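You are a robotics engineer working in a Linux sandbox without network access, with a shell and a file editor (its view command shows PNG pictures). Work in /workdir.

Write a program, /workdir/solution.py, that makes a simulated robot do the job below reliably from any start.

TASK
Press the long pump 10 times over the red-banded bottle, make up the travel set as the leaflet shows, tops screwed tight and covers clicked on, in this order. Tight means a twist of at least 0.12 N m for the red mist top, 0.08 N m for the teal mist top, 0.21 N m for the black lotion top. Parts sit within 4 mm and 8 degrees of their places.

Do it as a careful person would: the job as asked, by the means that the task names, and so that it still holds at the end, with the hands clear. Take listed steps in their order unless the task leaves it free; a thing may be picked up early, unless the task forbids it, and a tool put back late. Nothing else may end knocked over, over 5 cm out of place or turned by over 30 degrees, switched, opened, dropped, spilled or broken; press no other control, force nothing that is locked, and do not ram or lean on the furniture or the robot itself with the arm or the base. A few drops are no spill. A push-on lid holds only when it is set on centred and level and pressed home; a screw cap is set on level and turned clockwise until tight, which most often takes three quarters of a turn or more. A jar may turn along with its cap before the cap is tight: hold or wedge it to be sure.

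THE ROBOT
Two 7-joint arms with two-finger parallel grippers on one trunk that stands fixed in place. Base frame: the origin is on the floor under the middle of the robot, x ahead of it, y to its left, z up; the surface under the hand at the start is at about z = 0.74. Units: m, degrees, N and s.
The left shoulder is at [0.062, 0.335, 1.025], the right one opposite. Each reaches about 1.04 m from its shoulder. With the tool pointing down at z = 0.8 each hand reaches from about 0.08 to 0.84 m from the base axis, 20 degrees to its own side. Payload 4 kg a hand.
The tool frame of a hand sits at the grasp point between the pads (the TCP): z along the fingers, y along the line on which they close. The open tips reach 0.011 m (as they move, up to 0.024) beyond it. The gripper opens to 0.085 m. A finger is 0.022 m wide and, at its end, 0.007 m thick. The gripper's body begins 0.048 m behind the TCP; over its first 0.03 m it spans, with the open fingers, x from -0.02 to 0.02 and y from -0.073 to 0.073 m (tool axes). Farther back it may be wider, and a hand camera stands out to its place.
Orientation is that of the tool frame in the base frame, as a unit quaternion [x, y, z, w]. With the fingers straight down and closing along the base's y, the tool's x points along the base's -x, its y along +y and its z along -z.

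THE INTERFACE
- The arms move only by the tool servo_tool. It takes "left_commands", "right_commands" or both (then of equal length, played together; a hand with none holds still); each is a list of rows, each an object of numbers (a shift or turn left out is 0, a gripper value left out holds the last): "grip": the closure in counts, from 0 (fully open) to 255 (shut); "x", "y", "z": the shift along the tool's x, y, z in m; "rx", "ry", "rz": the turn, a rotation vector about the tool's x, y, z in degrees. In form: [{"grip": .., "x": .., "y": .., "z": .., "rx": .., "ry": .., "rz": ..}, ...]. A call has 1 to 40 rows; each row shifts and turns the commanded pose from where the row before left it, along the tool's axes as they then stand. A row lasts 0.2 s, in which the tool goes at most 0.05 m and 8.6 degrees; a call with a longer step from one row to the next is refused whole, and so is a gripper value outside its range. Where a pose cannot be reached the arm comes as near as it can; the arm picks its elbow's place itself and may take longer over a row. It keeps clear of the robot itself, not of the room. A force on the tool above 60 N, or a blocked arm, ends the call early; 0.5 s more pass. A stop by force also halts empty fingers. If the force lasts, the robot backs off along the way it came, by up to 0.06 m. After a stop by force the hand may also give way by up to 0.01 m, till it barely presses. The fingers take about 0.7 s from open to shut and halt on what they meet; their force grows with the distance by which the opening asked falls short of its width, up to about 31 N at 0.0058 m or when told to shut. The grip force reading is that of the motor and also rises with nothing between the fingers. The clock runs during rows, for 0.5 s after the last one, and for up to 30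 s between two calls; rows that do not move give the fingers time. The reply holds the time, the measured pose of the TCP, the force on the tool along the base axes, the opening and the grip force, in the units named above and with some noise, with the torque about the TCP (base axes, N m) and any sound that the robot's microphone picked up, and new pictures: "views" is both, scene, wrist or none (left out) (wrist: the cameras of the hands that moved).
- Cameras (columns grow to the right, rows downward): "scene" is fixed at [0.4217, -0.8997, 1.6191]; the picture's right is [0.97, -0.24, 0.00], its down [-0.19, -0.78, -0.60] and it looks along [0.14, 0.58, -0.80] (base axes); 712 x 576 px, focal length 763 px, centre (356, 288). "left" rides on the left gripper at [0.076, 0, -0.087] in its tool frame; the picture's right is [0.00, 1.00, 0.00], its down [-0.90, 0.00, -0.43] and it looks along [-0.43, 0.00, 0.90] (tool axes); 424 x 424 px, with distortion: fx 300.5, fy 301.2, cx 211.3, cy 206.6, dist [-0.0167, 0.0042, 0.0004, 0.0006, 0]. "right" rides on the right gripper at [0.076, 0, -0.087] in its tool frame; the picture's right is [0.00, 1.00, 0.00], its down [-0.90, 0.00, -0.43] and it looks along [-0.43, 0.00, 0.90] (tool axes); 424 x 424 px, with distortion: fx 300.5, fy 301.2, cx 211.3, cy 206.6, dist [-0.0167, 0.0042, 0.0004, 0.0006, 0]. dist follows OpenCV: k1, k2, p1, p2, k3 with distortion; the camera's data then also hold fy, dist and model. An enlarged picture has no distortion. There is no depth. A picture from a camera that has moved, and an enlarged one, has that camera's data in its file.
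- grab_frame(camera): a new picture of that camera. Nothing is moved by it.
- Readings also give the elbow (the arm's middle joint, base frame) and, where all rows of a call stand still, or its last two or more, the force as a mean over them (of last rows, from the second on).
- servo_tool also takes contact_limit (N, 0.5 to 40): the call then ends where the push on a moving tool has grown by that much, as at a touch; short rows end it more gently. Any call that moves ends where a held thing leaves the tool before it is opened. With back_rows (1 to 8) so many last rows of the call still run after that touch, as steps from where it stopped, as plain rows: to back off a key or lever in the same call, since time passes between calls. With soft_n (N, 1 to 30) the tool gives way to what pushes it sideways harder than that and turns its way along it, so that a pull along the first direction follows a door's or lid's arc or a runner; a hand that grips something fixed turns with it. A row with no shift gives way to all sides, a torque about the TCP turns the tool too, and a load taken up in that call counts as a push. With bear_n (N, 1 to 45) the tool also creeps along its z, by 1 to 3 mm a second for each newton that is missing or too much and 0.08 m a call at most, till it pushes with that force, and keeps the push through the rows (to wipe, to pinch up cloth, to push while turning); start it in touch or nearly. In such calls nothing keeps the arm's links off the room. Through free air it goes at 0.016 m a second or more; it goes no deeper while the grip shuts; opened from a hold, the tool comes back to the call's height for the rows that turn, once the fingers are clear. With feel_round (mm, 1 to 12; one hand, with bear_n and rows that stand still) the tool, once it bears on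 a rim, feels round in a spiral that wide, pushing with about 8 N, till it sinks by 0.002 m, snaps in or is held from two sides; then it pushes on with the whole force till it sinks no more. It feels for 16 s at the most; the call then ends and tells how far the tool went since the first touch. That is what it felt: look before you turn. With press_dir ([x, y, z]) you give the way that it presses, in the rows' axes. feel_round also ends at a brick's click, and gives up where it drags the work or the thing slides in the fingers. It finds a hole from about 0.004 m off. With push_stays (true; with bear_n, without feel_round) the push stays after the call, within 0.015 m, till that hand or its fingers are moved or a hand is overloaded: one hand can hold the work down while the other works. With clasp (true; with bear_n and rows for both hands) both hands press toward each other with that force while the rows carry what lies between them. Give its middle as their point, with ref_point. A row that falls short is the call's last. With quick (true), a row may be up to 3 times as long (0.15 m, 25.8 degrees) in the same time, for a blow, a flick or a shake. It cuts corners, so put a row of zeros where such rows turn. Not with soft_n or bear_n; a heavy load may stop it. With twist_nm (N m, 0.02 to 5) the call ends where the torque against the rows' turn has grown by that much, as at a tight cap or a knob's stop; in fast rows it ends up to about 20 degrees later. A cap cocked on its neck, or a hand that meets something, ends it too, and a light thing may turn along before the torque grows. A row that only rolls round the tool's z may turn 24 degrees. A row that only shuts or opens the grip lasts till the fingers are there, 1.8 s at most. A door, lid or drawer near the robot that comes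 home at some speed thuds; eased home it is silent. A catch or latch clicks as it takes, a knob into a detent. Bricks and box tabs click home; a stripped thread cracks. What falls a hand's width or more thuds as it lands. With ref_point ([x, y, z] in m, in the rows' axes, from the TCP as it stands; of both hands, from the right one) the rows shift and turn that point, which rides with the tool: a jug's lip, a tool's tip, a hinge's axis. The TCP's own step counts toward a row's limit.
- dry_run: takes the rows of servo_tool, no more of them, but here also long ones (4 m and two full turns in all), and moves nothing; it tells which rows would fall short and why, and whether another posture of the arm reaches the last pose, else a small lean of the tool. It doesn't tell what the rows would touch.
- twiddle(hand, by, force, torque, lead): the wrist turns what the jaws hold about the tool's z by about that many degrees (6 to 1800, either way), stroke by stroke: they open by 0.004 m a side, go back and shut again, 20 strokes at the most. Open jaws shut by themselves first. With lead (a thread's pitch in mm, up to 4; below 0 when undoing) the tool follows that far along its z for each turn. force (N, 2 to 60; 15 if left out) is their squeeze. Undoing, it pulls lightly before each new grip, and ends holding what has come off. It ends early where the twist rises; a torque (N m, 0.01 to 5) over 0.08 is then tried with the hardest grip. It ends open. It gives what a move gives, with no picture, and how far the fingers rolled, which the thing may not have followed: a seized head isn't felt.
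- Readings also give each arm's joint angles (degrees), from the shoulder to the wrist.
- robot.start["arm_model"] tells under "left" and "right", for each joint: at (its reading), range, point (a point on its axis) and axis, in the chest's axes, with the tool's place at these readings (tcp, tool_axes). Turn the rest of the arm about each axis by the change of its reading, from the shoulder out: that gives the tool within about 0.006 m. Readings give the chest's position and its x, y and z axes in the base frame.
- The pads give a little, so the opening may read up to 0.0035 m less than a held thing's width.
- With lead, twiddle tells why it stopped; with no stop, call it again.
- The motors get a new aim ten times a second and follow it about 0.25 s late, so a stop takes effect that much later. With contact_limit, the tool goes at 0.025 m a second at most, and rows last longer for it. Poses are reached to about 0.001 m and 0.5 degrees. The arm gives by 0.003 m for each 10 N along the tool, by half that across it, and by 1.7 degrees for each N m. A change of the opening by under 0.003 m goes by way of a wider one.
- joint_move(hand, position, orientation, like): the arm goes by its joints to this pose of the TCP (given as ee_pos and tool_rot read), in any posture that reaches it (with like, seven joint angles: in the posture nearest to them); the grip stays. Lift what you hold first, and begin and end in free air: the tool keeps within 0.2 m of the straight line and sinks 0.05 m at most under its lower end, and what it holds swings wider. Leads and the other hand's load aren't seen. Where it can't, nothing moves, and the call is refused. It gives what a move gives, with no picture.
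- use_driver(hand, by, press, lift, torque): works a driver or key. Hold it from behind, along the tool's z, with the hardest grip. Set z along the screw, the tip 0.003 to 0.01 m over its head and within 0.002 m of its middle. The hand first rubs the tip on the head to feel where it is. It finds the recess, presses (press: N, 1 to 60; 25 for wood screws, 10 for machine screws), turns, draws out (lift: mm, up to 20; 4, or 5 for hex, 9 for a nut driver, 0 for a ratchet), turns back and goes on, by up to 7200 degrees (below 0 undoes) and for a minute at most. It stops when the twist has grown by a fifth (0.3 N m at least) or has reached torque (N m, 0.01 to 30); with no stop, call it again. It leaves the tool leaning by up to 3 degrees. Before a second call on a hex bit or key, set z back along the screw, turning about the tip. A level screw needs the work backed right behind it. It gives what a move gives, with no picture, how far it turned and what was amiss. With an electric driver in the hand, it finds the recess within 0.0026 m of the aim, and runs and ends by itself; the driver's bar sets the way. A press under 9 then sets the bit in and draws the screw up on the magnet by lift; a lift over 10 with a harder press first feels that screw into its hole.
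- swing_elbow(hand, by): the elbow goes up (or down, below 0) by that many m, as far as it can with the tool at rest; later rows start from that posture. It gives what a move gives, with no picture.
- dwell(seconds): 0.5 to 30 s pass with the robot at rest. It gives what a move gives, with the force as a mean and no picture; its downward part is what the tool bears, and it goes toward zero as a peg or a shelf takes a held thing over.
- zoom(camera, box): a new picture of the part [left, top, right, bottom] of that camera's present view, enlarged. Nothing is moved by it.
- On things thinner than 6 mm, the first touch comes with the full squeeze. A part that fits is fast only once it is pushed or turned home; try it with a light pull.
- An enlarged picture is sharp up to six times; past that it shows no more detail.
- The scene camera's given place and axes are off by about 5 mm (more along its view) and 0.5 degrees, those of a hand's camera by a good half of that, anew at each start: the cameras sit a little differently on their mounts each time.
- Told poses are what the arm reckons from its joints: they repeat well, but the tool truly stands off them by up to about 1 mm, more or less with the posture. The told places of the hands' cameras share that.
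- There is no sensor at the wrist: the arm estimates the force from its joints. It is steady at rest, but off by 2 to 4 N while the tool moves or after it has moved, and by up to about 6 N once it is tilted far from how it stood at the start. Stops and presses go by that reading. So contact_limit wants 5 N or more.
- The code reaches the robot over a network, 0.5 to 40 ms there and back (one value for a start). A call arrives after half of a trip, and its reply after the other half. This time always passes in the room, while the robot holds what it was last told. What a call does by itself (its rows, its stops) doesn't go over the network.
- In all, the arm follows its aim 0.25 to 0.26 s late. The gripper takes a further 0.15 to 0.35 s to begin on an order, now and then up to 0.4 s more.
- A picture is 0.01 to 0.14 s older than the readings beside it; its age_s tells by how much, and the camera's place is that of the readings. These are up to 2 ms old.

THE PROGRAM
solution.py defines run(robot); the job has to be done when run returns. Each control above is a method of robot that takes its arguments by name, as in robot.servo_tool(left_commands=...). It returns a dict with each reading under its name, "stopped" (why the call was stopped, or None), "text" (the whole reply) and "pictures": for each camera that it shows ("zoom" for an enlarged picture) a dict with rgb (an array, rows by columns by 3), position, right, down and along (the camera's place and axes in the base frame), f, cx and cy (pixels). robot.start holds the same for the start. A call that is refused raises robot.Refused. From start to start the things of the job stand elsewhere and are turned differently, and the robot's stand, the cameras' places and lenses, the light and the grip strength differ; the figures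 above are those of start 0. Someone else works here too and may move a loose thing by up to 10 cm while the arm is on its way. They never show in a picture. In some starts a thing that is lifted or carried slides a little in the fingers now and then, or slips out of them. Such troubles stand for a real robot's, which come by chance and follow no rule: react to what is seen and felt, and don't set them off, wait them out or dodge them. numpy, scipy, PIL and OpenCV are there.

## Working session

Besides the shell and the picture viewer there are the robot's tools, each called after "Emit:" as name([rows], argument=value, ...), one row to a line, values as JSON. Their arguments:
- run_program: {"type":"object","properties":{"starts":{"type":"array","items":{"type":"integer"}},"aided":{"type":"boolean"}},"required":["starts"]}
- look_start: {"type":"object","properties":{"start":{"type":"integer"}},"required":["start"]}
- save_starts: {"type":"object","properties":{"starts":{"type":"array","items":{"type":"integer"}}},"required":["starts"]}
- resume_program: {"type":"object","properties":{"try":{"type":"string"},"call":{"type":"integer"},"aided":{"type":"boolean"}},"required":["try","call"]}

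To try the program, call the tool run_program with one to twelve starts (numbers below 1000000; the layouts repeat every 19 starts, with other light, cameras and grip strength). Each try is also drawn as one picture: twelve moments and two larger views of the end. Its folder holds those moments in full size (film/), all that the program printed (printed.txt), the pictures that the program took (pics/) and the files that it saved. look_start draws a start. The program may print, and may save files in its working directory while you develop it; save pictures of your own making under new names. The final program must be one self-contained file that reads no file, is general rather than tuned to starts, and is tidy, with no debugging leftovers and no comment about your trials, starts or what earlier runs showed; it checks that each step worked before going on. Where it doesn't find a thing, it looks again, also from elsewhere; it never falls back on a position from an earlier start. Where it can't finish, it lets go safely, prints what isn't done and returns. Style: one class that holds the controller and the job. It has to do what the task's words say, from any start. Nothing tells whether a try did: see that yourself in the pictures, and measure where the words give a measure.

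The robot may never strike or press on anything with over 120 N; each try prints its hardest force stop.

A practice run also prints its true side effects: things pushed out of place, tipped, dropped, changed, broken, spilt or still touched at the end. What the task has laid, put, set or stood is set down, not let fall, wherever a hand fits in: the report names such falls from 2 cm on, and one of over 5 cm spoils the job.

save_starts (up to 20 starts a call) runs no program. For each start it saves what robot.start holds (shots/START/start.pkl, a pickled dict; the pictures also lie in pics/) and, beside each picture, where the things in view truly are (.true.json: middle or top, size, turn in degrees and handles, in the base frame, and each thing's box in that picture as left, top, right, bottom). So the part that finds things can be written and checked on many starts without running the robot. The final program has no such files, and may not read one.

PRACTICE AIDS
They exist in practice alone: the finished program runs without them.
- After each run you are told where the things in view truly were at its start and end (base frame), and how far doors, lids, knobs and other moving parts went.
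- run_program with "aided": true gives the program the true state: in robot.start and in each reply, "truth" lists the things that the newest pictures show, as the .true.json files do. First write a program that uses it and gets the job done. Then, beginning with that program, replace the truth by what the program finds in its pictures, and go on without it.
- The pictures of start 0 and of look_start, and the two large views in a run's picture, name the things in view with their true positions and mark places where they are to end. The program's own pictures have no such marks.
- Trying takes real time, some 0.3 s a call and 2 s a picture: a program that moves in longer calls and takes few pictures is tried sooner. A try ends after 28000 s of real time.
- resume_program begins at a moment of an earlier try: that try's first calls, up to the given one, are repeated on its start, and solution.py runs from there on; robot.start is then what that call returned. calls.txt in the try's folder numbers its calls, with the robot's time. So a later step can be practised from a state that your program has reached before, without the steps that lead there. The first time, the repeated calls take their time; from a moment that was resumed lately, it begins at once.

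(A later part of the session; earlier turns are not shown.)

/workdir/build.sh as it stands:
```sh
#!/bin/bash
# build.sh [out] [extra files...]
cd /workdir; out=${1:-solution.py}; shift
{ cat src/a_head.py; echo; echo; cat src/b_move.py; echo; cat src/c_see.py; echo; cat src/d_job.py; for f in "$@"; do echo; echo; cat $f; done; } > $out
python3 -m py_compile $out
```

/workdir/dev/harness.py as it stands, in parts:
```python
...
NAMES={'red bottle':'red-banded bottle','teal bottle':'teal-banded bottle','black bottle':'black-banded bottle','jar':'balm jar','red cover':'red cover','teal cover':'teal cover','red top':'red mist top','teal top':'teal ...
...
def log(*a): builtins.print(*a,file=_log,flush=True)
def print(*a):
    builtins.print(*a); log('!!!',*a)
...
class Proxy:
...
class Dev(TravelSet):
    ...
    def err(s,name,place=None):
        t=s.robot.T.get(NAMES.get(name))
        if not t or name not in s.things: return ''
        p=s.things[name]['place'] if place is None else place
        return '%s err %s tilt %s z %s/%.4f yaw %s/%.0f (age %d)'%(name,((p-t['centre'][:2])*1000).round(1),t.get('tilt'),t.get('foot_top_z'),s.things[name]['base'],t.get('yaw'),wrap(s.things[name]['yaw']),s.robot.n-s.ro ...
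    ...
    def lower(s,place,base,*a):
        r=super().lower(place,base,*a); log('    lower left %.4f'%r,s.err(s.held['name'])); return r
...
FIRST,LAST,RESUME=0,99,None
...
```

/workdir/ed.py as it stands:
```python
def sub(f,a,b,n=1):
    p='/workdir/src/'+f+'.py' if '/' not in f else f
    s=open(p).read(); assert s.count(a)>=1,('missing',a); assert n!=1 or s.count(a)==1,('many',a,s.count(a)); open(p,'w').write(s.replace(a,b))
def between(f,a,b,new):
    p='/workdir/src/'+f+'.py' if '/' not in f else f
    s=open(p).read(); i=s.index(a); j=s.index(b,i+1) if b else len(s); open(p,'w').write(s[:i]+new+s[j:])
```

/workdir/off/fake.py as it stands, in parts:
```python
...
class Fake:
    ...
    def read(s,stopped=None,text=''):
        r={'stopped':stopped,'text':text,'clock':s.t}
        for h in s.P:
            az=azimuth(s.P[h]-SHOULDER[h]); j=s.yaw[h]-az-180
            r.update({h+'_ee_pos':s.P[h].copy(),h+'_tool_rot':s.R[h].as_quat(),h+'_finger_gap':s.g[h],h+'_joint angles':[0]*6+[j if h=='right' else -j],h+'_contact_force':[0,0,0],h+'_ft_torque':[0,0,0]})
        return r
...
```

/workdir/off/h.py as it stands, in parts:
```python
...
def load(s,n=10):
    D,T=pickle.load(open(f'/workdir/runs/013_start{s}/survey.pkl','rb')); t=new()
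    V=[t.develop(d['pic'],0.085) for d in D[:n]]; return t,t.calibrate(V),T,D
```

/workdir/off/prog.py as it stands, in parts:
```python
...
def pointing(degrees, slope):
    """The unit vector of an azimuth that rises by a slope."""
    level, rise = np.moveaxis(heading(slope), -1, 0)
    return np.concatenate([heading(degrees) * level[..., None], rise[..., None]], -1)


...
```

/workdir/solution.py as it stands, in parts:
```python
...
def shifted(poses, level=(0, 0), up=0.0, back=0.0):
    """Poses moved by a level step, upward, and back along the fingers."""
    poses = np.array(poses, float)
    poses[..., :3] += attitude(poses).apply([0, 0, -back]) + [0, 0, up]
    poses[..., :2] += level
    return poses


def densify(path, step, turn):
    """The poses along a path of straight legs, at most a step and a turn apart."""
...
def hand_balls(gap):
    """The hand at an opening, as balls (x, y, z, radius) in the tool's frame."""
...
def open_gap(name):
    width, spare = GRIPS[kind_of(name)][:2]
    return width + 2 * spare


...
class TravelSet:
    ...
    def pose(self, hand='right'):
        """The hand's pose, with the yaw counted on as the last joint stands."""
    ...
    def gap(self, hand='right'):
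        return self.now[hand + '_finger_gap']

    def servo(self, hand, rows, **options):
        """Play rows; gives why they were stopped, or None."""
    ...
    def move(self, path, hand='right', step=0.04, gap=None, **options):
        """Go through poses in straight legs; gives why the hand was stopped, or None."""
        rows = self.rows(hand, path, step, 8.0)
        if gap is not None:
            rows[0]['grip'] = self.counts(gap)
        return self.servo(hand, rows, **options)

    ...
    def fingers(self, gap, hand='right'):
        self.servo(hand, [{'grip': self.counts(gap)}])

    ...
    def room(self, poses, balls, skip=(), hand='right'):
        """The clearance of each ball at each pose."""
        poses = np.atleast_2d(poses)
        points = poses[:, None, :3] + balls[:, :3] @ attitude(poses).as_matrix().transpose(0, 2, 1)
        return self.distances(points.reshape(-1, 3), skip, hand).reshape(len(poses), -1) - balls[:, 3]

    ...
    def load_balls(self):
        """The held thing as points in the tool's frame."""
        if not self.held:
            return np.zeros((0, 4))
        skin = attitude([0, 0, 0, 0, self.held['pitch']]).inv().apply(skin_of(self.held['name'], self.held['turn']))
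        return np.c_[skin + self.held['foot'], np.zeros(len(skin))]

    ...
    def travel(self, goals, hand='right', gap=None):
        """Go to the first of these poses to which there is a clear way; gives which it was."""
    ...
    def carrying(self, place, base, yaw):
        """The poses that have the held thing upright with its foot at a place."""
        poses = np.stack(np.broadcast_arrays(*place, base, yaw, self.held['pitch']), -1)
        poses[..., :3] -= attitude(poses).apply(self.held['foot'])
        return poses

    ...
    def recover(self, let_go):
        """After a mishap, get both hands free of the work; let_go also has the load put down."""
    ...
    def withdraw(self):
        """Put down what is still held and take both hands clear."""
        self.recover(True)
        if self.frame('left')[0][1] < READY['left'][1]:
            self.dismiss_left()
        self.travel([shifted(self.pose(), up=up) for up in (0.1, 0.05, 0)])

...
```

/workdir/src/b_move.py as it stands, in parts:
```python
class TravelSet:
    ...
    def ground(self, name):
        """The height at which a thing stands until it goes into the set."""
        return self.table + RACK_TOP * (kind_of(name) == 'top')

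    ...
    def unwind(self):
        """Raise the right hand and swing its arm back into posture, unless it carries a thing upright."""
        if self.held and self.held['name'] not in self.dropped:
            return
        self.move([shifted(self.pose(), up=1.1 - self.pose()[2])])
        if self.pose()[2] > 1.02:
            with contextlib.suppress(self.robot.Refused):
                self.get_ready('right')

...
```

```bash
cd /workdir && python3 - <<'E'
from ed import *
sub('b_move',"""        self.move([shifted(self.pose(), up=1.1 - self.pose()[2])])
        if self.pose()[2] > 1.02:
""","""        rise = densify([self.pose(), shifted(self.pose(), up=1.1 - self.pose()[2])], 0.01, 5)[1:]
        if self.room(rise, np.vstack([hand_balls(self.gap()), self.load_balls()])).min() > 0:
            self.move(rise[-1:])
        if self.pose()[2] > 1.02:
""")
sub('d_job',"""        self.recover(True)
        if self.frame""","""        self.recover(bool(self.held))
        if self.frame""")
E
cat > dev/drop3.py <<'E'
PLANS=[{'teal bottle':'lined','red top':'lined','black top':'sight','red cover':'lined','jar':'lined'},
       {'black bottle':'lined','teal top':'sight','black top':'inserted','teal cover':'lined'},
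       {'red top':'lifted','teal top':'inserted','black top':'lifted','red cover':'low'}]
class Dev3(Dev):
    plan={}
    def drop(s,when):
        n=s.held and s.held['name']
        if n and s.plan.get(n)==when:
            del s.plan[n]; log('DROP',n,when,s.err(n))
            s.fingers(open_gap(n)); s.servo('right',[{}]*6)
            s.held=None; s.dropped.add(n); s.things[n]['base']=s.ground(n)
            raise RuntimeError(f'the {n} slipped out of the fingers (forced, {when})')
    def find_lying(s,name,views,centre,half):
        p,f=super().find_lying(name,views,centre,half); T=s.robot.T.get(NAMES[name],{})
        c=p[:3]-0.026*pointing(p[3],p[4])
        log('    lying',len(views),'fit %.2f'%f,p,'err',((c-T.get('centre',0))*1000).round(1),'slope',90-T.get('tilt',0),'age',s.robot.n-s.robot.seen.get(T.get('name'),0)); return p,f
    def spot_perched(s,name):
        s.fits=[]; r=super().spot_perched(name); log('    perched',r,np.round(s.fits,2),s.err(name)); return r
    def unwind(s):
        log('    unwind'); super().unwind()
    def lay_down(s):
        log('    LAY DOWN'); super().lay_down()
    def line_up(s,goal,height):
        super().line_up(goal,height)
        if goal.get('aside'): return
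        s.drop('lined')
        if s.plan.get(s.held['name'])=='inserted':
            s.lower(goal['place'],height-0.04); s.drop('inserted')
    def sight(s,slot,goal,*a):
        n=s.held['name']
        if s.plan.get(n)=='lifted':
            p=0.5*(s.things[n]['place']+goal['place'])
            s.travel(np.vstack([s.carrying(p,s.table+h,s.pose()[3]+np.array([0,20,-20.])) for h in (0.16,0.2)])); s.drop('lifted')
        s.drop('low')
        super().sight(slot,goal,*a)
        if s.clasping: s.drop('sight')
def begin(robot):
    n,state=pickle.loads(zlib.decompress(base64.b64decode(RESUME))) if RESUME else (0,{})
    job=Dev3(Proxy(robot,n)); job.__dict__.update(state); job.robot.job=job
    if not job.plan: k=int(abs(robot.start['right_ee_pos'][0])*1e4)%3; job.plan=dict(PLANS[k]); log('PLAN',k,job.plan)
    return job
E
./build.sh solution.py dev/harness.py dev/drop3.py && python3 -m py_compile solution.py && python3 - <<'E'
import pickle,glob
for f in sorted(glob.glob('/workdir/shots/*/start.pkl'),key=lambda f:int(f.split('/')[-2])):
    try:
        s=pickle.load(open(f,'rb')); print(f.split('/')[-2],int(abs(s['right_ee_pos'][0])*1e4)%3,end='; ')
    except Exception as e: print(f,e)
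E
```

```text
0 2; 1 1; 2 1; 3 1; 4 0; 5 1; 6 0; 7 1; 8 2; 9 0; 10 1; 11 2; 12 2; 13 0; 14 2; 15 0; 16 1; 17 0; 18 2; 
```

Emit:
run_program(starts=[0,1,4,9,10,11,12,16,17], aided=true)

```text
start 0: the program ran to its end; ended at 893 s after 609 calls; force stops 0; side effects: set teal/cap is still touched; picture: runs/031_start0/film.png
truly, at the start (base frame, m): long pump middle [0.697, -0.552, 0.94], slid to -0.0 (shut 0.0, open 0.02); red-banded bottle middle [0.561, -0.416, 0.785], turned 106.0 degrees; bamboo caddy middle [0.522, -0.209, 0.755], turned -113.0 degrees; teal-banded bottle middle [0.558, -0.612, 0.785], turned -61.0 degrees; black-banded bottle middle [0.49, -0.431, 0.785], turned 143.0 degrees; balm jar middle [0.697, -0.321, 0.762], turned -174.0 degrees; red mist top middle [0.75, -0.197, 0.794], turned 175.0 degrees; red cover middle [0.631, -0.186, 0.754], turned -5.0 degrees; teal mist top middle [0.746, -0.245, 0.794], turned 175.0 degrees; teal cover middle [0.657, -0.123, 0.754], turned -5.0 degrees; black lotion top middle [0.755, -0.149, 0.793], turned 175.0 degrees; long-spouted pump top middle [0.704, -0.565, 0.829], turned -152.0 degrees; round sanitiser bottle middle [0.704, -0.565, 0.819], turned -152.0 degrees
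truly, at the end (base frame, m): long pump middle [0.698, -0.552, 0.94], slid to -0.0 (shut 0.0, open 0.02); red-banded bottle middle [0.401, -0.318, 0.791], turned 143.0 degrees; bamboo caddy middle [0.467, -0.282, 0.755], turned 30.0 degrees; teal-banded bottle middle [0.745, -0.245, 0.866], turned 27.0 degrees; black-banded bottle middle [0.486, -0.271, 0.791], turned 136.0 degrees; balm jar middle [0.698, -0.321, 0.762], turned -174.0 degrees; red mist top middle [0.401, -0.318, 0.799], turned 70.0 degrees; red cover middle [0.631, -0.186, 0.754], turned -5.0 degrees; teal mist top middle [0.745, -0.245, 0.877], turned 177.0 degrees; teal cover middle [0.657, -0.123, 0.754], turned -5.0 degrees; black lotion top middle [0.755, -0.15, 0.793], turned 175.0 degrees; teal mist button middle [0.745, -0.245, 0.935], slid to -0.0 (shut 0.0, open 0.005); red mist button middle [0.401, -0.318, 0.857], slid to -0.0 (shut 0.0, open 0.005); black lotion pump middle [0.75, -0.149, 0.851], slid to -0.0 (shut 0.0, open 0.006); drying stand middle [0.751, -0.198, 0.78], turned -95.0 degrees; travel set leaflet middle [0.93, -0.289, 0.873], turned -86.0 degrees
truly, parts that move: long pump slides from 0 (shut) to 20 (open) mm: -0 at the start, -0 to 20 on the way, -0 at the end; teal mist button slides from 0 (shut) to 5 (open) mm: -0 at the start, -0 to -0 on the way, -0 at the end; red mist button slides from 0 (shut) to 5 (open) mm: -0 at the start, -0 to -0 on the way, -0 at the end; black lotion pump slides from 0 (shut) to 6 (open) mm: -0 at the start, -0 to -0 on the way, -0 at the end
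the black bottle: the black bottle slipped out of the fingers
the red top: the red top slipped out of the fingers (forced, lifted)
the teal top: the teal top slipped out of the fingers (forced, inserted)
the teal top: the caddy has been moved
the teal top: the teal top met something on its way down
the teal top: the left hand missed the bottle
the teal top: the teal top met something on its way down
the teal top: the left hand missed the bottle
the teal top: the teal top met something on its way down
the teal top: the left hand missed the bottle
taking the hands clear: the teal top did not go in
taking the hands clear: the teal top did not go in
taking the hands clear: the teal top did not go in
taking the hands clear: the teal top did not go in
taking the hands clear: the teal top did not go in
taking the hands clear: the teal top did not go in
taking the hands clear: the teal top did not go in
taking the hands clear: the teal top met something on its way down
Not done: the teal top, the black top, taking the left hand away, turning the lotion spout, the red cover, the teal cover, the jar, checking the set

start 1: the program ran to its end; ended at 961 s after 672 calls; force stops 0; side effects: set black/cap is still touched; picture: runs/031_start1/film.png
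truly, at the start (base frame, m): long pump middle [0.685, -0.608, 0.94], slid to -0.0 (shut 0.0, open 0.02); red-banded bottle middle [0.459, -0.363, 0.785], turned -103.0 degrees; bamboo caddy middle [0.65, -0.434, 0.755], turned 153.0 degrees; teal-banded bottle middle [0.409, -0.696, 0.785], turned 130.0 degrees; black-banded bottle middle [0.512, -0.671, 0.785], turned -158.0 degrees; balm jar middle [0.719, -0.11, 0.762], turned -166.0 degrees; red mist top middle [0.662, -0.257, 0.794], turned 174.0 degrees; red cover middle [0.543, -0.244, 0.754], turned -6.0 degrees; teal mist top middle [0.657, -0.304, 0.794], turned 174.0 degrees; teal cover middle [0.569, -0.181, 0.754], turned -6.0 degrees; black lotion top middle [0.667, -0.209, 0.793], turned 174.0 degrees; teal mist button middle [0.657, -0.304, 0.851], slid to -0.0 (shut 0.0, open 0.005); blue arcade button middle [0.52, -0.075, 0.754], turned 0.0 degrees; red arcade button middle [0.52, -0.015, 0.754], turned 0.0 degrees; red mist button middle [0.662, -0.257, 0.851], slid to -0.0 (shut 0.0, open 0.005); long-spouted pump top middle [0.692, -0.62, 0.829], turned -149.0 degrees
truly, at the end (base frame, m): long pump middle [0.686, -0.608, 0.94], slid to -0.0 (shut 0.0, open 0.02); red-banded bottle middle [0.554, -0.42, 0.791], turned -104.0 degrees; bamboo caddy middle [0.49, -0.459, 0.755], turned -150.0 degrees; teal-banded bottle middle [0.512, -0.444, 0.791], turned 102.0 degrees; black-banded bottle middle [0.667, -0.209, 0.866], turned -138.0 degrees; balm jar middle [0.719, -0.11, 0.762], turned -166.0 degrees; red mist top middle [0.554, -0.42, 0.799], turned -18.0 degrees; red cover middle [0.543, -0.244, 0.754], turned -6.0 degrees; teal mist top middle [0.512, -0.444, 0.799], turned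 -163.0 degrees; teal cover middle [0.569, -0.181, 0.754], turned -6.0 degrees; black lotion top middle [0.667, -0.209, 0.877], turned -128.0 degrees; black lotion pump middle [0.664, -0.213, 0.936], slid to -0.0 (shut 0.0, open 0.006); teal mist button middle [0.512, -0.444, 0.857], slid to -0.0 (shut 0.0, open 0.005); red mist button middle [0.554, -0.42, 0.857], slid to -0.0 (shut 0.0, open 0.005); drying stand middle [0.662, -0.257, 0.78], turned -96.0 degrees; green arcade button middle [0.64, -0.075, 0.754], turned 0.0 degrees
truly, parts that move: long pump slides from 0 (shut) to 20 (open) mm: -0 at the start, -0 to 20 on the way, -0 at the end; teal mist button slides from 0 (shut) to 5 (open) mm: -0 at the start, -0 to -0 on the way, -0 at the end; red mist button slides from 0 (shut) to 5 (open) mm: -0 at the start, -0 to -0 on the way, -0 at the end; black lotion pump slides from 0 (shut) to 6 (open) mm: -0 at the start, -0 to -0 on the way, -0 at the end
the black bottle: the black bottle slipped out of the fingers (forced, lined)
the teal top: the teal top slipped out of the fingers (forced, sight)
the black top: the black top slipped out of the fingers (forced, inserted)
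the black top: the left hand missed the bottle
the black top: the black top met something on its way down
the black top: the left hand missed the bottle
the black top: the black top met something on its way down
the black top: the left hand missed the bottle
the black top: the black top met something on its way down
the black top: the left hand missed the bottle
taking the hands clear: the black top met something on its way down
taking the hands clear: the black top met something on its way down
taking the hands clear: the black top met something on its way down
taking the hands clear: the black top met something on its way down
taking the hands clear: the black top met something on its way down
taking the hands clear: the black top met something on its way down
taking the hands clear: the black top met something on its way down
taking the hands clear: the black top met something on its way down
Not done: the black top, taking the left hand away, turning the lotion spout, the red cover, the teal cover, the jar, checking the set

start 4: the program ran to its end; ended at 508 s after 383 calls; force stops 0; side effects: set red/cap is still touched; picture: runs/031_start4/film.png
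truly, at the start (base frame, m): long pump middle [0.773, -0.634, 0.94], slid to -0.0 (shut 0.0, open 0.02); red-banded bottle middle [0.666, -0.559, 0.785], turned -178.0 degrees; bamboo caddy middle [0.58, -0.372, 0.755], turned -141.0 degrees; teal-banded bottle middle [0.588, -0.581, 0.785], turned 97.0 degrees; black-banded bottle middle [0.803, -0.462, 0.785], turned -35.0 degrees; balm jar middle [0.784, -0.334, 0.762], turned 177.0 degrees; red mist top middle [0.75, -0.187, 0.794], turned -176.0 degrees; red cover middle [0.63, -0.196, 0.754], turned 4.0 degrees; teal mist top middle [0.753, -0.235, 0.794], turned -176.0 degrees; teal cover middle [0.646, -0.129, 0.754], turned 4.0 degrees; black lotion top middle [0.747, -0.139, 0.793], turned -176.0 degrees
truly, at the end (base frame, m): long pump middle [0.774, -0.635, 0.94], slid to -0.0 (shut 0.0, open 0.02); red-banded bottle middle [0.646, -0.337, 0.791], turned -169.0 degrees; bamboo caddy middle [0.588, -0.382, 0.755], turned -142.0 degrees; teal-banded bottle middle [0.609, -0.365, 0.791], turned 93.0 degrees; black-banded bottle middle [0.571, -0.394, 0.791], turned -36.0 degrees; balm jar middle [0.784, -0.334, 0.762], turned 177.0 degrees; red mist top middle [0.652, -0.333, 0.896], turned 163.0 degrees; red cover middle [0.63, -0.196, 0.754], turned 4.0 degrees; teal mist top middle [0.753, -0.235, 0.794], turned -176.0 degrees; teal cover middle [0.646, -0.129, 0.754], turned 4.0 degrees; black lotion top middle [0.747, -0.139, 0.793], turned -176.0 degrees; red mist button middle [0.641, -0.337, 0.952], slid to -0.0 (shut 0.0, open 0.005); teal mist button middle [0.753, -0.235, 0.851], slid to -0.0 (shut 0.0, open 0.005); drying stand middle [0.75, -0.187, 0.78], turned -86.0 degrees; black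 lotion pump middle [0.741, -0.14, 0.851], slid to -0.0 (shut 0.0, open 0.006); blue arcade button middle [0.62, -0.075, 0.754], turned 0.0 degrees
truly, parts that move: long pump slides from 0 (shut) to 20 (open) mm: -0 at the start, -0 to 20 on the way, -0 at the end; teal mist button slides from 0 (shut) to 5 (open) mm: -0 at the start, -0 to -0 on the way, -0 at the end; red mist button slides from 0 (shut) to 5 (open) mm: -0 at the start, -0 to -0 on the way, -0 at the end; black lotion pump slides from 0 (shut) to 6 (open) mm: -0 at the start, -0 to -0 on the way, -0 at the end
the teal bottle: the teal bottle slipped out of the fingers (forced, lined)
the teal bottle: the right hand has no clear way
the teal bottle: the teal bottle did not come down on the table
the red top: the red top slipped out of the fingers (forced, lined)
the red top: the red top met something on its way down
the red top: the right hand has no clear way
the red top: the red top met something on its way down
the red top: the right hand has no clear way
the red top: the red top met something on its way down
the red top: the right hand has no clear way
the red top: the red top met something on its way down
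taking the hands clear: the right hand has no clear way
taking the hands clear: the right hand has no clear way
taking the hands clear: the right hand has no clear way
taking the hands clear: the right hand has no clear way
taking the hands clear: the right hand has no clear way
taking the hands clear: the right hand has no clear way
taking the hands clear: the right hand has no clear way
taking the hands clear: the right hand has no clear way
Not done: the red top, the teal top, the black top, taking the left hand away, turning the lotion spout, the red cover, the teal cover, the jar, checking the set

start 9: the program ran to its end; ended at 731 s after 526 calls; force stops 0; side effects: set red/cap is still touched; picture: runs/031_start9/film.png
truly, at the start (base frame, m): long pump middle [0.682, -0.54, 0.94], slid to -0.0 (shut 0.0, open 0.02); red-banded bottle middle [0.669, -0.656, 0.785], turned 36.0 degrees; bamboo caddy middle [0.695, -0.35, 0.755], turned -3.0 degrees; teal-banded bottle middle [0.565, -0.487, 0.785], turned -168.0 degrees; black-banded bottle middle [0.524, -0.407, 0.785], turned 89.0 degrees; balm jar middle [0.478, -0.558, 0.762], turned 89.0 degrees; red mist top middle [0.677, -0.188, 0.794], turned -169.0 degrees; red cover middle [0.559, -0.212, 0.754], turned 11.0 degrees; teal mist top middle [0.686, -0.235, 0.794], turned -169.0 degrees; teal cover middle [0.566, -0.144, 0.754], turned 11.0 degrees; black lotion top middle [0.667, -0.141, 0.793], turned -169.0 degrees; black lotion pump middle [0.662, -0.142, 0.851], slid to -0.0 (shut 0.0, open 0.006); long-spouted pump top middle [0.691, -0.551, 0.829], turned -143.0 degrees; red mist button middle [0.677, -0.188, 0.851], slid to -0.0 (shut 0.0, open 0.005);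 blue arcade button middle [0.57, -0.025, 0.754], turned 0.0 degrees; teal mist button middle [0.686, -0.235, 0.851], slid to -0.0 (shut 0.0, open 0.005)
truly, at the end (base frame, m): long pump middle [0.683, -0.54, 0.94], slid to -0.0 (shut 0.0, open 0.02); red-banded bottle middle [0.675, -0.186, 0.866], turned 73.0 degrees; bamboo caddy middle [0.387, -0.363, 0.755], turned -151.0 degrees; black-banded bottle middle [0.454, -0.326, 0.791], turned 91.0 degrees; balm jar middle [0.478, -0.558, 0.762], turned 89.0 degrees; red mist top middle [0.676, -0.186, 0.878], turned -170.0 degrees; red cover middle [0.559, -0.212, 0.754], turned 11.0 degrees; teal mist top middle [0.687, -0.235, 0.793], turned -169.0 degrees; teal cover middle [0.566, -0.144, 0.754], turned 11.0 degrees; black lotion top middle [0.668, -0.141, 0.793], turned -169.0 degrees; red mist button middle [0.677, -0.186, 0.936], slid to -0.0 (shut 0.0, open 0.005); black lotion pump middle [0.663, -0.142, 0.851], slid to -0.0 (shut 0.0, open 0.006); drying stand middle [0.678, -0.188, 0.78], turned -79.0 degrees; green arcade button middle [0.69, -0.025, 0.754], turned 0.0 degrees; yellow arcade button middle [0.63, -0.025, 0.754], turned 0.0 degrees; blue arcade button middle [0.57, -0.025, 0.754], turned 0.0 degrees
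truly, parts that move: long pump slides from 0 (shut) to 20 (open) mm: -0 at the start, -0 to 20 on the way, -0 at the end; black lotion pump slides from 0 (shut) to 6 (open) mm: -0 at the start, -0 to -0 on the way, -0 at the end; red mist button slides from 0 (shut) to 5 (open) mm: -0 at the start, -0 to -0 on the way, -0 at the end; teal mist button slides from 0 (shut) to 5 (open) mm: -0 at the start, -0 to -0 on the way, -0 at the end
placing the caddy: the caddy has been moved
the teal bottle: the teal bottle slipped out of the fingers (forced, lined)
the teal bottle: the right hand has no clear way
the teal bottle: the teal bottle did not come down on the table
bringing the left hand in: it found no way there; nothing moved
the red top: the red top slipped out of the fingers (forced, lined)
the red top: the caddy has been moved
the red top: the red top met something on its way down
the red top: the red top met something on its way down
the red top: the red top met something on its way down
the red top: the red top met something on its way down
the red top: the red top met something on its way down
the red top: the red top met something on its way down
taking the hands clear: the red top met something on its way down
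taking the hands clear: the red top met something on its way down
taking the hands clear: the red top did not go in
taking the hands clear: the red top did not go in
taking the hands clear: the red top met something on its way down
taking the hands clear: the red top met something on its way down
taking the hands clear: the red top did not go in
taking the hands clear: the red top did not go in
Not done: the red top, the teal top, the black top, taking the left hand away, turning the lotion spout, the red cover, the teal cover, the jar, checking the set

start 10: the program ran to its end; ended at 726 s after 478 calls; force stops 0; side effects: none; picture: runs/031_start10/film.png
truly, at the start (base frame, m): long pump middle [0.743, -0.581, 0.94], slid to -0.0 (shut 0.0, open 0.02); red-banded bottle middle [0.753, -0.369, 0.785], turned -172.0 degrees; bamboo caddy middle [0.612, -0.376, 0.755], turned -84.0 degrees; teal-banded bottle middle [0.502, -0.37, 0.785], turned -124.0 degrees; black-banded bottle middle [0.702, -0.393, 0.785], turned -94.0 degrees; balm jar middle [0.509, -0.455, 0.762], turned -21.0 degrees; red mist top middle [0.701, -0.135, 0.794], turned -174.0 degrees; red cover middle [0.582, -0.147, 0.754], turned 6.0 degrees; teal mist top middle [0.706, -0.183, 0.794], turned -174.0 degrees; teal cover middle [0.595, -0.08, 0.754], turned 6.0 degrees; black lotion top middle [0.697, -0.087, 0.793], turned -174.0 degrees
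truly, at the end (base frame, m): long pump middle [0.744, -0.581, 0.94], slid to -0.0 (shut 0.0, open 0.02); red-banded bottle middle [0.361, -0.337, 0.791], turned -165.0 degrees; bamboo caddy middle [0.427, -0.3, 0.755], turned 30.0 degrees; teal-banded bottle middle [0.403, -0.314, 0.791], turned -125.0 degrees; black-banded bottle middle [0.444, -0.29, 0.791], turned -95.0 degrees; balm jar middle [0.509, -0.455, 0.762], turned -21.0 degrees; red mist top middle [0.361, -0.337, 0.799], turned -25.0 degrees; red cover middle [0.582, -0.147, 0.754], turned 6.0 degrees; teal mist top middle [0.485, -0.436, 0.752], turned -64.0 degrees; teal cover middle [0.595, -0.08, 0.754], turned 6.0 degrees; black lotion top middle [0.697, -0.087, 0.793], turned -174.0 degrees; red mist button middle [0.361, -0.337, 0.857], slid to -0.0 (shut 0.0, open 0.005); teal mist button middle [0.537, -0.41, 0.752], slid to -0.0 (shut 0.0, open 0.005); arcade stick case middle [0.655, 0.225, 0.787], turned -90.0 degrees; red arcade button middle [0.57, 0.035, 0.754], turned 0.0 degrees; red arcade button middle [0.63, 0.035, 0.754], turned 0.0 degrees
truly, parts that move: long pump slides from 0 (shut) to 20 (open) mm: -0 at the start, -0 to 20 on the way, -0 at the end; teal mist button slides from 0 (shut) to 5 (open) mm: -0 at the start, -0 to -0 on the way, -0 at the end; red mist button slides from 0 (shut) to 5 (open) mm: -0 at the start, -0 to -0 on the way, -0 at the end; black lotion pump slides from 0 (shut) to 6 (open) mm: -0 at the start, -0 to -0 on the way, -0 at the end
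the black bottle: the black bottle slipped out of the fingers (forced, lined)
the red top: the red top slipped out of the fingers
the teal top: the teal top slipped out of the fingers (forced, sight)
the teal top: the right hand has no clear way
the teal top: the right hand has no clear way
the teal top: the right hand has no clear way
the teal top: the right hand has no clear way
the teal top: the right hand has no clear way
the teal top: the right hand has no clear way
the teal top: the right hand has no clear way
Not done: the teal top, the black top, taking the left hand away, turning the lotion spout, the red cover, the teal cover, the jar, checking the set

start 11: the program ran to its end; ended at 577 s after 350 calls; force stops 0; side effects: none; picture: runs/031_start11/film.png
truly, at the start (base frame, m): long pump middle [0.751, -0.557, 0.94], slid to -0.0 (shut 0.0, open 0.02); red-banded bottle middle [0.613, -0.443, 0.785], turned 20.0 degrees; bamboo caddy middle [0.452, -0.343, 0.755], turned 160.0 degrees; teal-banded bottle middle [0.535, -0.582, 0.785], turned 11.0 degrees; black-banded bottle middle [0.789, -0.373, 0.785], turned 62.0 degrees; balm jar middle [0.512, -0.113, 0.762], turned 0.0 degrees; red mist top middle [0.721, -0.197, 0.794], turned 177.0 degrees; red cover middle [0.601, -0.19, 0.754], turned -3.0 degrees; teal mist top middle [0.718, -0.244, 0.794], turned 177.0 degrees; teal cover middle [0.625, -0.126, 0.754], turned -3.0 degrees; black lotion top middle [0.724, -0.149, 0.793], turned 177.0 degrees; black lotion pump middle [0.718, -0.148, 0.851], slid to -0.0 (shut 0.0, open 0.006); blue arcade button middle [0.57, -0.025, 0.754], turned 0.0 degrees; red mist button middle [0.721, -0.197, 0.851], slid to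 -0.0 (shut 0.0, open 0.005); red arcade button middle [0.57, 0.035, 0.754], turned 0.0 degrees; yellow arcade button middle [0.63, -0.025, 0.754], turned 0.0 degrees
truly, at the end (base frame, m): long pump middle [0.752, -0.557, 0.94], slid to -0.0 (shut 0.0, open 0.02); red-banded bottle middle [0.386, -0.397, 0.791], turned 20.0 degrees; bamboo caddy middle [0.45, -0.36, 0.755], turned 30.0 degrees; teal-banded bottle middle [0.427, -0.373, 0.791], turned 11.0 degrees; black-banded bottle middle [0.468, -0.349, 0.791], turned 81.0 degrees; balm jar middle [0.512, -0.113, 0.762], turned 0.0 degrees; red mist top middle [0.754, -0.293, 0.752], turned 87.0 degrees; red cover middle [0.601, -0.19, 0.754], turned -3.0 degrees; teal mist top middle [0.718, -0.244, 0.793], turned 177.0 degrees; teal cover middle [0.625, -0.126, 0.754], turned -3.0 degrees; black lotion top middle [0.724, -0.149, 0.793], turned 177.0 degrees; teal mist button middle [0.718, -0.244, 0.851], slid to -0.0 (shut 0.0, open 0.005); black lotion pump middle [0.718, -0.148, 0.851], slid to -0.0 (shut 0.0, open 0.006); red arcade button middle [0.57, 0.035, 0.754], turned 0.0 degrees; blue arcade button middle [0.57, -0.025, 0.754], turned 0.0 degrees; red mist button middle [0.696, -0.29, 0.752], slid to -0.0 (shut 0.0, open 0.005)
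truly, parts that move: long pump slides from 0 (shut) to 20 (open) mm: -0 at the start, -0 to 20 on the way, -0 at the end; black lotion pump slides from 0 (shut) to 6 (open) mm: -0 at the start, -0 to -0 on the way, -0 at the end; red mist button slides from 0 (shut) to 5 (open) mm: -0 at the start, -0 to -0 on the way, -0 at the end; teal mist button slides from 0 (shut) to 5 (open) mm: -0 at the start, -0 to -0 on the way, -0 at the end
the red top: the red top slipped out of the fingers (forced, lifted)
the red top: the right hand has no clear way
the red top: the right hand has no clear way
the red top: the right hand has no clear way
the red top: the right hand has no clear way
the red top: the right hand has no clear way
the red top: the right hand has no clear way
the red top: the right hand has no clear way
Not done: the red top, the teal top, the black top, taking the left hand away, turning the lotion spout, the red cover, the teal cover, the jar, checking the set

start 12: the program ran to its end; ended at 921 s after 627 calls; force stops 0; side effects: set teal/cap is still touched; picture: runs/031_start12/film.png
truly, at the start (base frame, m): long pump middle [0.689, -0.576, 0.94], slid to -0.0 (shut 0.0, open 0.02); red-banded bottle middle [0.442, -0.252, 0.785], turned 25.0 degrees; bamboo caddy middle [0.514, -0.576, 0.755], turned -177.0 degrees; teal-banded bottle middle [0.645, -0.479, 0.785], turned -132.0 degrees; black-banded bottle middle [0.389, -0.424, 0.785], turned 120.0 degrees; balm jar middle [0.505, -0.35, 0.762], turned 136.0 degrees; red mist top middle [0.63, -0.237, 0.794], turned 175.0 degrees; red cover middle [0.51, -0.226, 0.754], turned -5.0 degrees; teal mist top middle [0.625, -0.284, 0.794], turned 175.0 degrees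; teal cover middle [0.536, -0.163, 0.754], turned -5.0 degrees; black lotion top middle [0.634, -0.189, 0.793], turned 175.0 degrees; teal mist button middle [0.625, -0.284, 0.851], slid to -0.0 (shut 0.0, open 0.005); long-spouted pump top middle [0.693, -0.589, 0.829], turned -163.0 degrees; red mist button middle [0.63, -0.237, 0.851], slid to -0.0 (shut 0.0, open 0.005); black lotion pump middle [0.629, -0.188, 0.851], slid to -0.0 (shut 0.0, open 0.006); red arcade button middle [0.52, -0.015, 0.754], turned 0.0 degrees
truly, at the end (base frame, m): long pump middle [0.69, -0.576, 0.94], slid to -0.0 (shut 0.0, open 0.02); red-banded bottle middle [0.342, -0.548, 0.791], turned -51.0 degrees; bamboo caddy middle [0.412, -0.521, 0.755], turned 22.0 degrees; teal-banded bottle middle [0.627, -0.285, 0.866], turned -173.0 degrees; black-banded bottle middle [0.432, -0.513, 0.791], turned 121.0 degrees; balm jar middle [0.505, -0.35, 0.762], turned 136.0 degrees; red mist top middle [0.342, -0.548, 0.799], turned 21.0 degrees; red cover middle [0.51, -0.226, 0.754], turned -5.0 degrees; teal mist top middle [0.627, -0.285, 0.878], turned 176.0 degrees; teal cover middle [0.536, -0.163, 0.754], turned -5.0 degrees; black lotion top middle [0.634, -0.189, 0.793], turned 175.0 degrees; teal mist button middle [0.627, -0.285, 0.936], slid to -0.0 (shut 0.0, open 0.005); red mist button middle [0.342, -0.548, 0.857], slid to -0.0 (shut 0.0, open 0.005); black lotion pump middle [0.629, -0.188, 0.851], slid to -0.0 (shut 0.0, open 0.006); drying stand middle [0.63, -0.237, 0.78], turned -95.0 degrees; green arcade button middle [0.64, -0.075, 0.754], turned 0.0 degrees
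truly, parts that move: long pump slides from 0 (shut) to 20 (open) mm: -0 at the start, -0 to 20 on the way, -0 at the end; teal mist button slides from 0 (shut) to 5 (open) mm: -0 at the start, -0 to -0 on the way, -0 at the end; red mist button slides from 0 (shut) to 5 (open) mm: -0 at the start, -0 to -0 on the way, -0 at the end; black lotion pump slides from 0 (shut) to 6 (open) mm: -0 at the start, -0 to -0 on the way, -0 at the end
the red top: the red top slipped out of the fingers (forced, lifted)
the teal top: the teal top slipped out of the fingers (forced, inserted)
the teal top: the left hand missed the bottle
the teal top: the teal top met something on its way down
the teal top: the left hand missed the bottle
the teal top: the teal top met something on its way down
the teal top: the left hand missed the bottle
the teal top: the teal top met something on its way down
the teal top: the left hand missed the bottle
taking the hands clear: the teal top met something on its way down
taking the hands clear: the teal top met something on its way down
taking the hands clear: the teal top met something on its way down
taking the hands clear: the teal top met something on its way down
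taking the hands clear: the teal top met something on its way down
taking the hands clear: the teal top met something on its way down
taking the hands clear: the teal top met something on its way down
taking the hands clear: the teal top met something on its way down
Not done: the teal top, the black top, taking the left hand away, turning the lotion spout, the red cover, the teal cover, the jar, checking the set

start 16: the program ran to its end; ended at 819 s after 599 calls; force stops 0; side effects: none; picture: runs/031_start16/film.png
truly, at the start (base frame, m): long pump middle [0.668, -0.506, 0.94], slid to -0.0 (shut 0.0, open 0.02); red-banded bottle middle [0.529, -0.569, 0.785], turned -90.0 degrees; bamboo caddy middle [0.48, -0.321, 0.755], turned -135.0 degrees; teal-banded bottle middle [0.643, -0.303, 0.785], turned -16.0 degrees; black-banded bottle middle [0.719, -0.399, 0.785], turned -169.0 degrees; balm jar middle [0.705, -0.309, 0.762], turned 162.0 degrees; red mist top middle [0.67, -0.165, 0.794], turned 180.0 degrees; red cover middle [0.55, -0.165, 0.754], turned 0.0 degrees; teal mist top middle [0.67, -0.213, 0.794], turned 180.0 degrees; teal cover middle [0.57, -0.1, 0.754], turned 0.0 degrees; black lotion top middle [0.67, -0.117, 0.793], turned 180.0 degrees
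truly, at the end (base frame, m): long pump middle [0.669, -0.506, 0.94], slid to -0.0 (shut 0.0, open 0.02); red-banded bottle middle [0.402, -0.41, 0.792], turned -108.0 degrees; bamboo caddy middle [0.468, -0.376, 0.755], turned 29.0 degrees; teal-banded bottle middle [0.445, -0.387, 0.792], turned -23.0 degrees; black-banded bottle middle [0.487, -0.366, 0.791], turned 147.0 degrees; balm jar middle [0.705, -0.309, 0.762], turned 162.0 degrees; red mist top middle [0.402, -0.41, 0.799], turned -27.0 degrees; red cover middle [0.55, -0.165, 0.754], turned 0.0 degrees; teal mist top middle [0.421, -0.421, 0.784], turned -173.0 degrees; teal cover middle [0.57, -0.1, 0.754], turned 0.0 degrees; black lotion top middle [0.67, -0.117, 0.793], turned 180.0 degrees; teal mist button middle [0.45, -0.407, 0.831], slid to -0.0 (shut 0.0, open 0.005); red mist button middle [0.401, -0.409, 0.857], slid to -0.0 (shut 0.0, open 0.005); drying stand middle [0.67, -0.165, 0.78], turned -90.0 degrees; round sanitiser bottle middle [0.675, -0.519, 0.819], turned -154.0 degrees; blue arcade button middle [0.52, -0.025, 0.754], turned 0.0 degrees
truly, parts that move: long pump slides from 0 (shut) to 20 (open) mm: -0 at the start, -0 to 20 on the way, -0 at the end; teal mist button slides from 0 (shut) to 5 (open) mm: -0 at the start, -0 to -0 on the way, -0 at the end; red mist button slides from 0 (shut) to 5 (open) mm: -0 at the start, -0 to -0 on the way, -0 at the end; black lotion pump slides from 0 (shut) to 6 (open) mm: -0 at the start, -0 to -0 on the way, -0 at the end
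the black bottle: the black bottle slipped out of the fingers (forced, lined)
the teal top: the teal top slipped out of the fingers (forced, sight)
the teal top: the teal top met something on its way down
the teal top: the teal top met something on its way down
the teal top: the teal top met something on its way down
the teal top: the fingers met something on their way to the teal top
the teal top: the teal top has been moved
the teal top: the fingers missed the teal top
the teal top: the fingers missed the teal top
taking the hands clear: the left hand has no clear way
taking the hands clear: the left hand has no clear way
taking the hands clear: the left hand has no clear way
taking the hands clear: the left hand has no clear way
taking the hands clear: the left hand has no clear way
taking the hands clear: the left hand has no clear way
taking the hands clear: the left hand has no clear way
taking the hands clear: the left hand has no clear way
Not done: the teal top, the black top, taking the left hand away, turning the lotion spout, the red cover, the teal cover, the jar, checking the set

start 17: the program ran to its end; ended at 904 s after 592 calls; force stops 0; side effects: set red/cap is still touched; picture: runs/031_start17/film.png
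truly, at the start (base frame, m): long pump middle [0.739, -0.553, 0.94], slid to -0.0 (shut 0.0, open 0.02); red-banded bottle middle [0.611, -0.562, 0.785], turned 39.0 degrees; bamboo caddy middle [0.528, -0.332, 0.755], turned -112.0 degrees; teal-banded bottle middle [0.741, -0.266, 0.785], turned 1.0 degrees; black-banded bottle middle [0.566, -0.506, 0.785], turned -8.0 degrees; balm jar middle [0.664, -0.397, 0.762], turned -79.0 degrees; red mist top middle [0.678, -0.146, 0.794], turned -179.0 degrees; red cover middle [0.558, -0.148, 0.754], turned 1.0 degrees; teal mist top middle [0.679, -0.194, 0.794], turned -179.0 degrees; teal cover middle [0.577, -0.082, 0.754], turned 1.0 degrees; black lotion top middle [0.677, -0.098, 0.793], turned -179.0 degrees; black lotion pump middle [0.672, -0.098, 0.851], slid to -0.0 (shut 0.0, open 0.006); red mist button middle [0.678, -0.146, 0.851], slid to -0.0 (shut 0.0, open 0.005); teal mist button middle [0.679, -0.194, 0.851], slid to -0.0 (shut 0.0, open 0.005); blue arcade button middle [0.52, -0.025, 0.754], turned 0.0 degrees; red arcade button middle [0.52, 0.035, 0.754], turned 0.0 degrees
truly, at the end (base frame, m): long pump middle [0.74, -0.553, 0.94], slid to -0.0 (shut 0.0, open 0.02); red-banded bottle middle [0.588, -0.296, 0.791], turned 22.0 degrees; bamboo caddy middle [0.53, -0.341, 0.755], turned -142.0 degrees; teal-banded bottle middle [0.55, -0.325, 0.791], turned -33.0 degrees; black-banded bottle middle [0.513, -0.355, 0.791], turned -8.0 degrees; balm jar middle [0.664, -0.397, 0.762], turned -79.0 degrees; red mist top middle [0.679, -0.134, 0.866], turned -137.0 degrees; red cover middle [0.558, -0.148, 0.754], turned 1.0 degrees; teal mist top middle [0.682, -0.189, 0.793], turned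 -180.0 degrees; teal cover middle [0.577, -0.082, 0.754], turned 1.0 degrees; black lotion top middle [0.682, -0.093, 0.793], turned 180.0 degrees; red mist button middle [0.679, -0.146, 0.922], slid to -0.0 (shut 0.0, open 0.005); teal mist button middle [0.682, -0.189, 0.851], slid to -0.0 (shut 0.0, open 0.005); black lotion pump middle [0.676, -0.093, 0.851], slid to -0.0 (shut 0.0, open 0.006); drying stand middle [0.682, -0.141, 0.78], turned -90.0 degrees; green arcade button middle [0.64, -0.025, 0.754], turned 0.0 degrees
truly, parts that move: long pump slides from 0 (shut) to 20 (open) mm: -0 at the start, -0 to 20 on the way, -0 at the end; black lotion pump slides from 0 (shut) to 6 (open) mm: -0 at the start, -0 to -0 on the way, -0 at the end; red mist button slides from 0 (shut) to 5 (open) mm: -0 at the start, -0 to -0 on the way, -0 at the end; teal mist button slides from 0 (shut) to 5 (open) mm: -0 at the start, -0 to -0 on the way, -0 at the end
the teal bottle: the teal bottle slipped out of the fingers (forced, lined)
the teal bottle: the right hand has no clear way
the teal bottle: the teal bottle did not come down on the table
the red top: the red top slipped out of the fingers (forced, lined)
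the red top: the red top met something on its way down
the red top: the red top did not go in
the red top: the red top met something on its way down
the red top: the red top did not go in
the red top: the red top met something on its way down
the red top: the red top did not go in
the red top: the red top met something on its way down
taking the hands clear: the red top did not go in
taking the hands clear: the red top did not go in
taking the hands clear: the red top did not go in
taking the hands clear: the red top did not go in
taking the hands clear: the red top did not go in
taking the hands clear: the red top did not go in
taking the hands clear: the red top did not go in
taking the hands clear: the red top did not go in
Not done: the red top, the teal top, the black top, taking the left hand away, turning the lotion spout, the red cover, the teal cover, the jar, checking the set
```

```bash
cd /workdir && cp sol_026.py solution.py; cat > off/q.py <<'E'
import re,glob
for f in sorted(glob.glob('runs/*/log.txt')):
    L=open(f).read().split('\n')
    for i,l in enumerate(L):
        if 'slipped out' in l and 'forced' not in l and l.startswith('!!!'):
            calls=[x for x in L[max(0,i-25):i] if re.match(r'\s+#\d+ [\d.]+ ',x)][-5:]
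            s=[]
            for c in calls:
                m=re.match(r'\s+#(\d+) ([\d.]+) (\S+) .*?\[\s*(\S+)\s+(\S+)\s+(\S+?)\s*\].* g (\S+)',c)
                if m: s.append('%s z%.3f g%.0f'%(m.group(3),float(m.group(6)),1000*float(m.group(7))))
            print(f[5:-8],l[4:60].split(':')[-1].replace(' slipped out of the fingers',''),'|',' > '.join(s))
E
python3 off/q.py
```

```text
015_start3  the caddy | r1 z0.766 g85 > r1 z0.765 g85 > r1 z0.765 g68 > r2 z0.780 g68 > r10 z0.794 g20
021_start2  the red bottle slipped out of the finger | r1 z0.811 g48 > r1 z0.811 g31 > r1 z0.811 g31 > r1 z0.825 g31 > r12 z0.887 g0
021_start4  the black top slipped out of t | r2 z0.855 g23 > r2 z0.856 g22 > r2 z0.857 g20 > r2 z0.858 g12 > r2 z0.858 g0
024_start20  the red bottle slipped out of th | r1 z0.811 g47 > r1 z0.811 g30 > r1 z0.811 g30 > r2 z0.827 g30 > r14 z0.858 g0
024_start20  the red cover | r1 z0.776 g37 > r1 z0.776 g18 > r1 z0.776 g18 > r2 z0.795 g18 > r10 z0.882 g0
024_start28  the red bottle slipped out of the finger | r1 z0.812 g48 > r1 z0.812 g31 > r1 z0.812 g31 > r1 z0.827 g31 > r23 z0.877 g0
027_start49  the caddy | r13 z0.764 g85 > r1 z0.764 g85 > r1 z0.764 g68 > r1 z0.778 g68 > r21 z0.820 g6
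027_start49  the red top | r1 z0.847 g36 > r1 z0.847 g22 > r1 z0.847 g22 > r6 z0.933 g22 > r20 z0.983 g0
029_start1  the black top slipped out of the fing | r22 z0.934 g0
031_start0  the black bottle slipped out of the fi | r1 z0.811 g47 > r1 z0.812 g31 > r1 z0.812 g31 > r1 z0.825 g31 > r6 z0.888 g0
031_start10  the red top | r1 z0.849 g36 > r1 z0.849 g36 > r1 z0.849 g22 > r1 z0.849 g22 > r6 z0.935 g0
```

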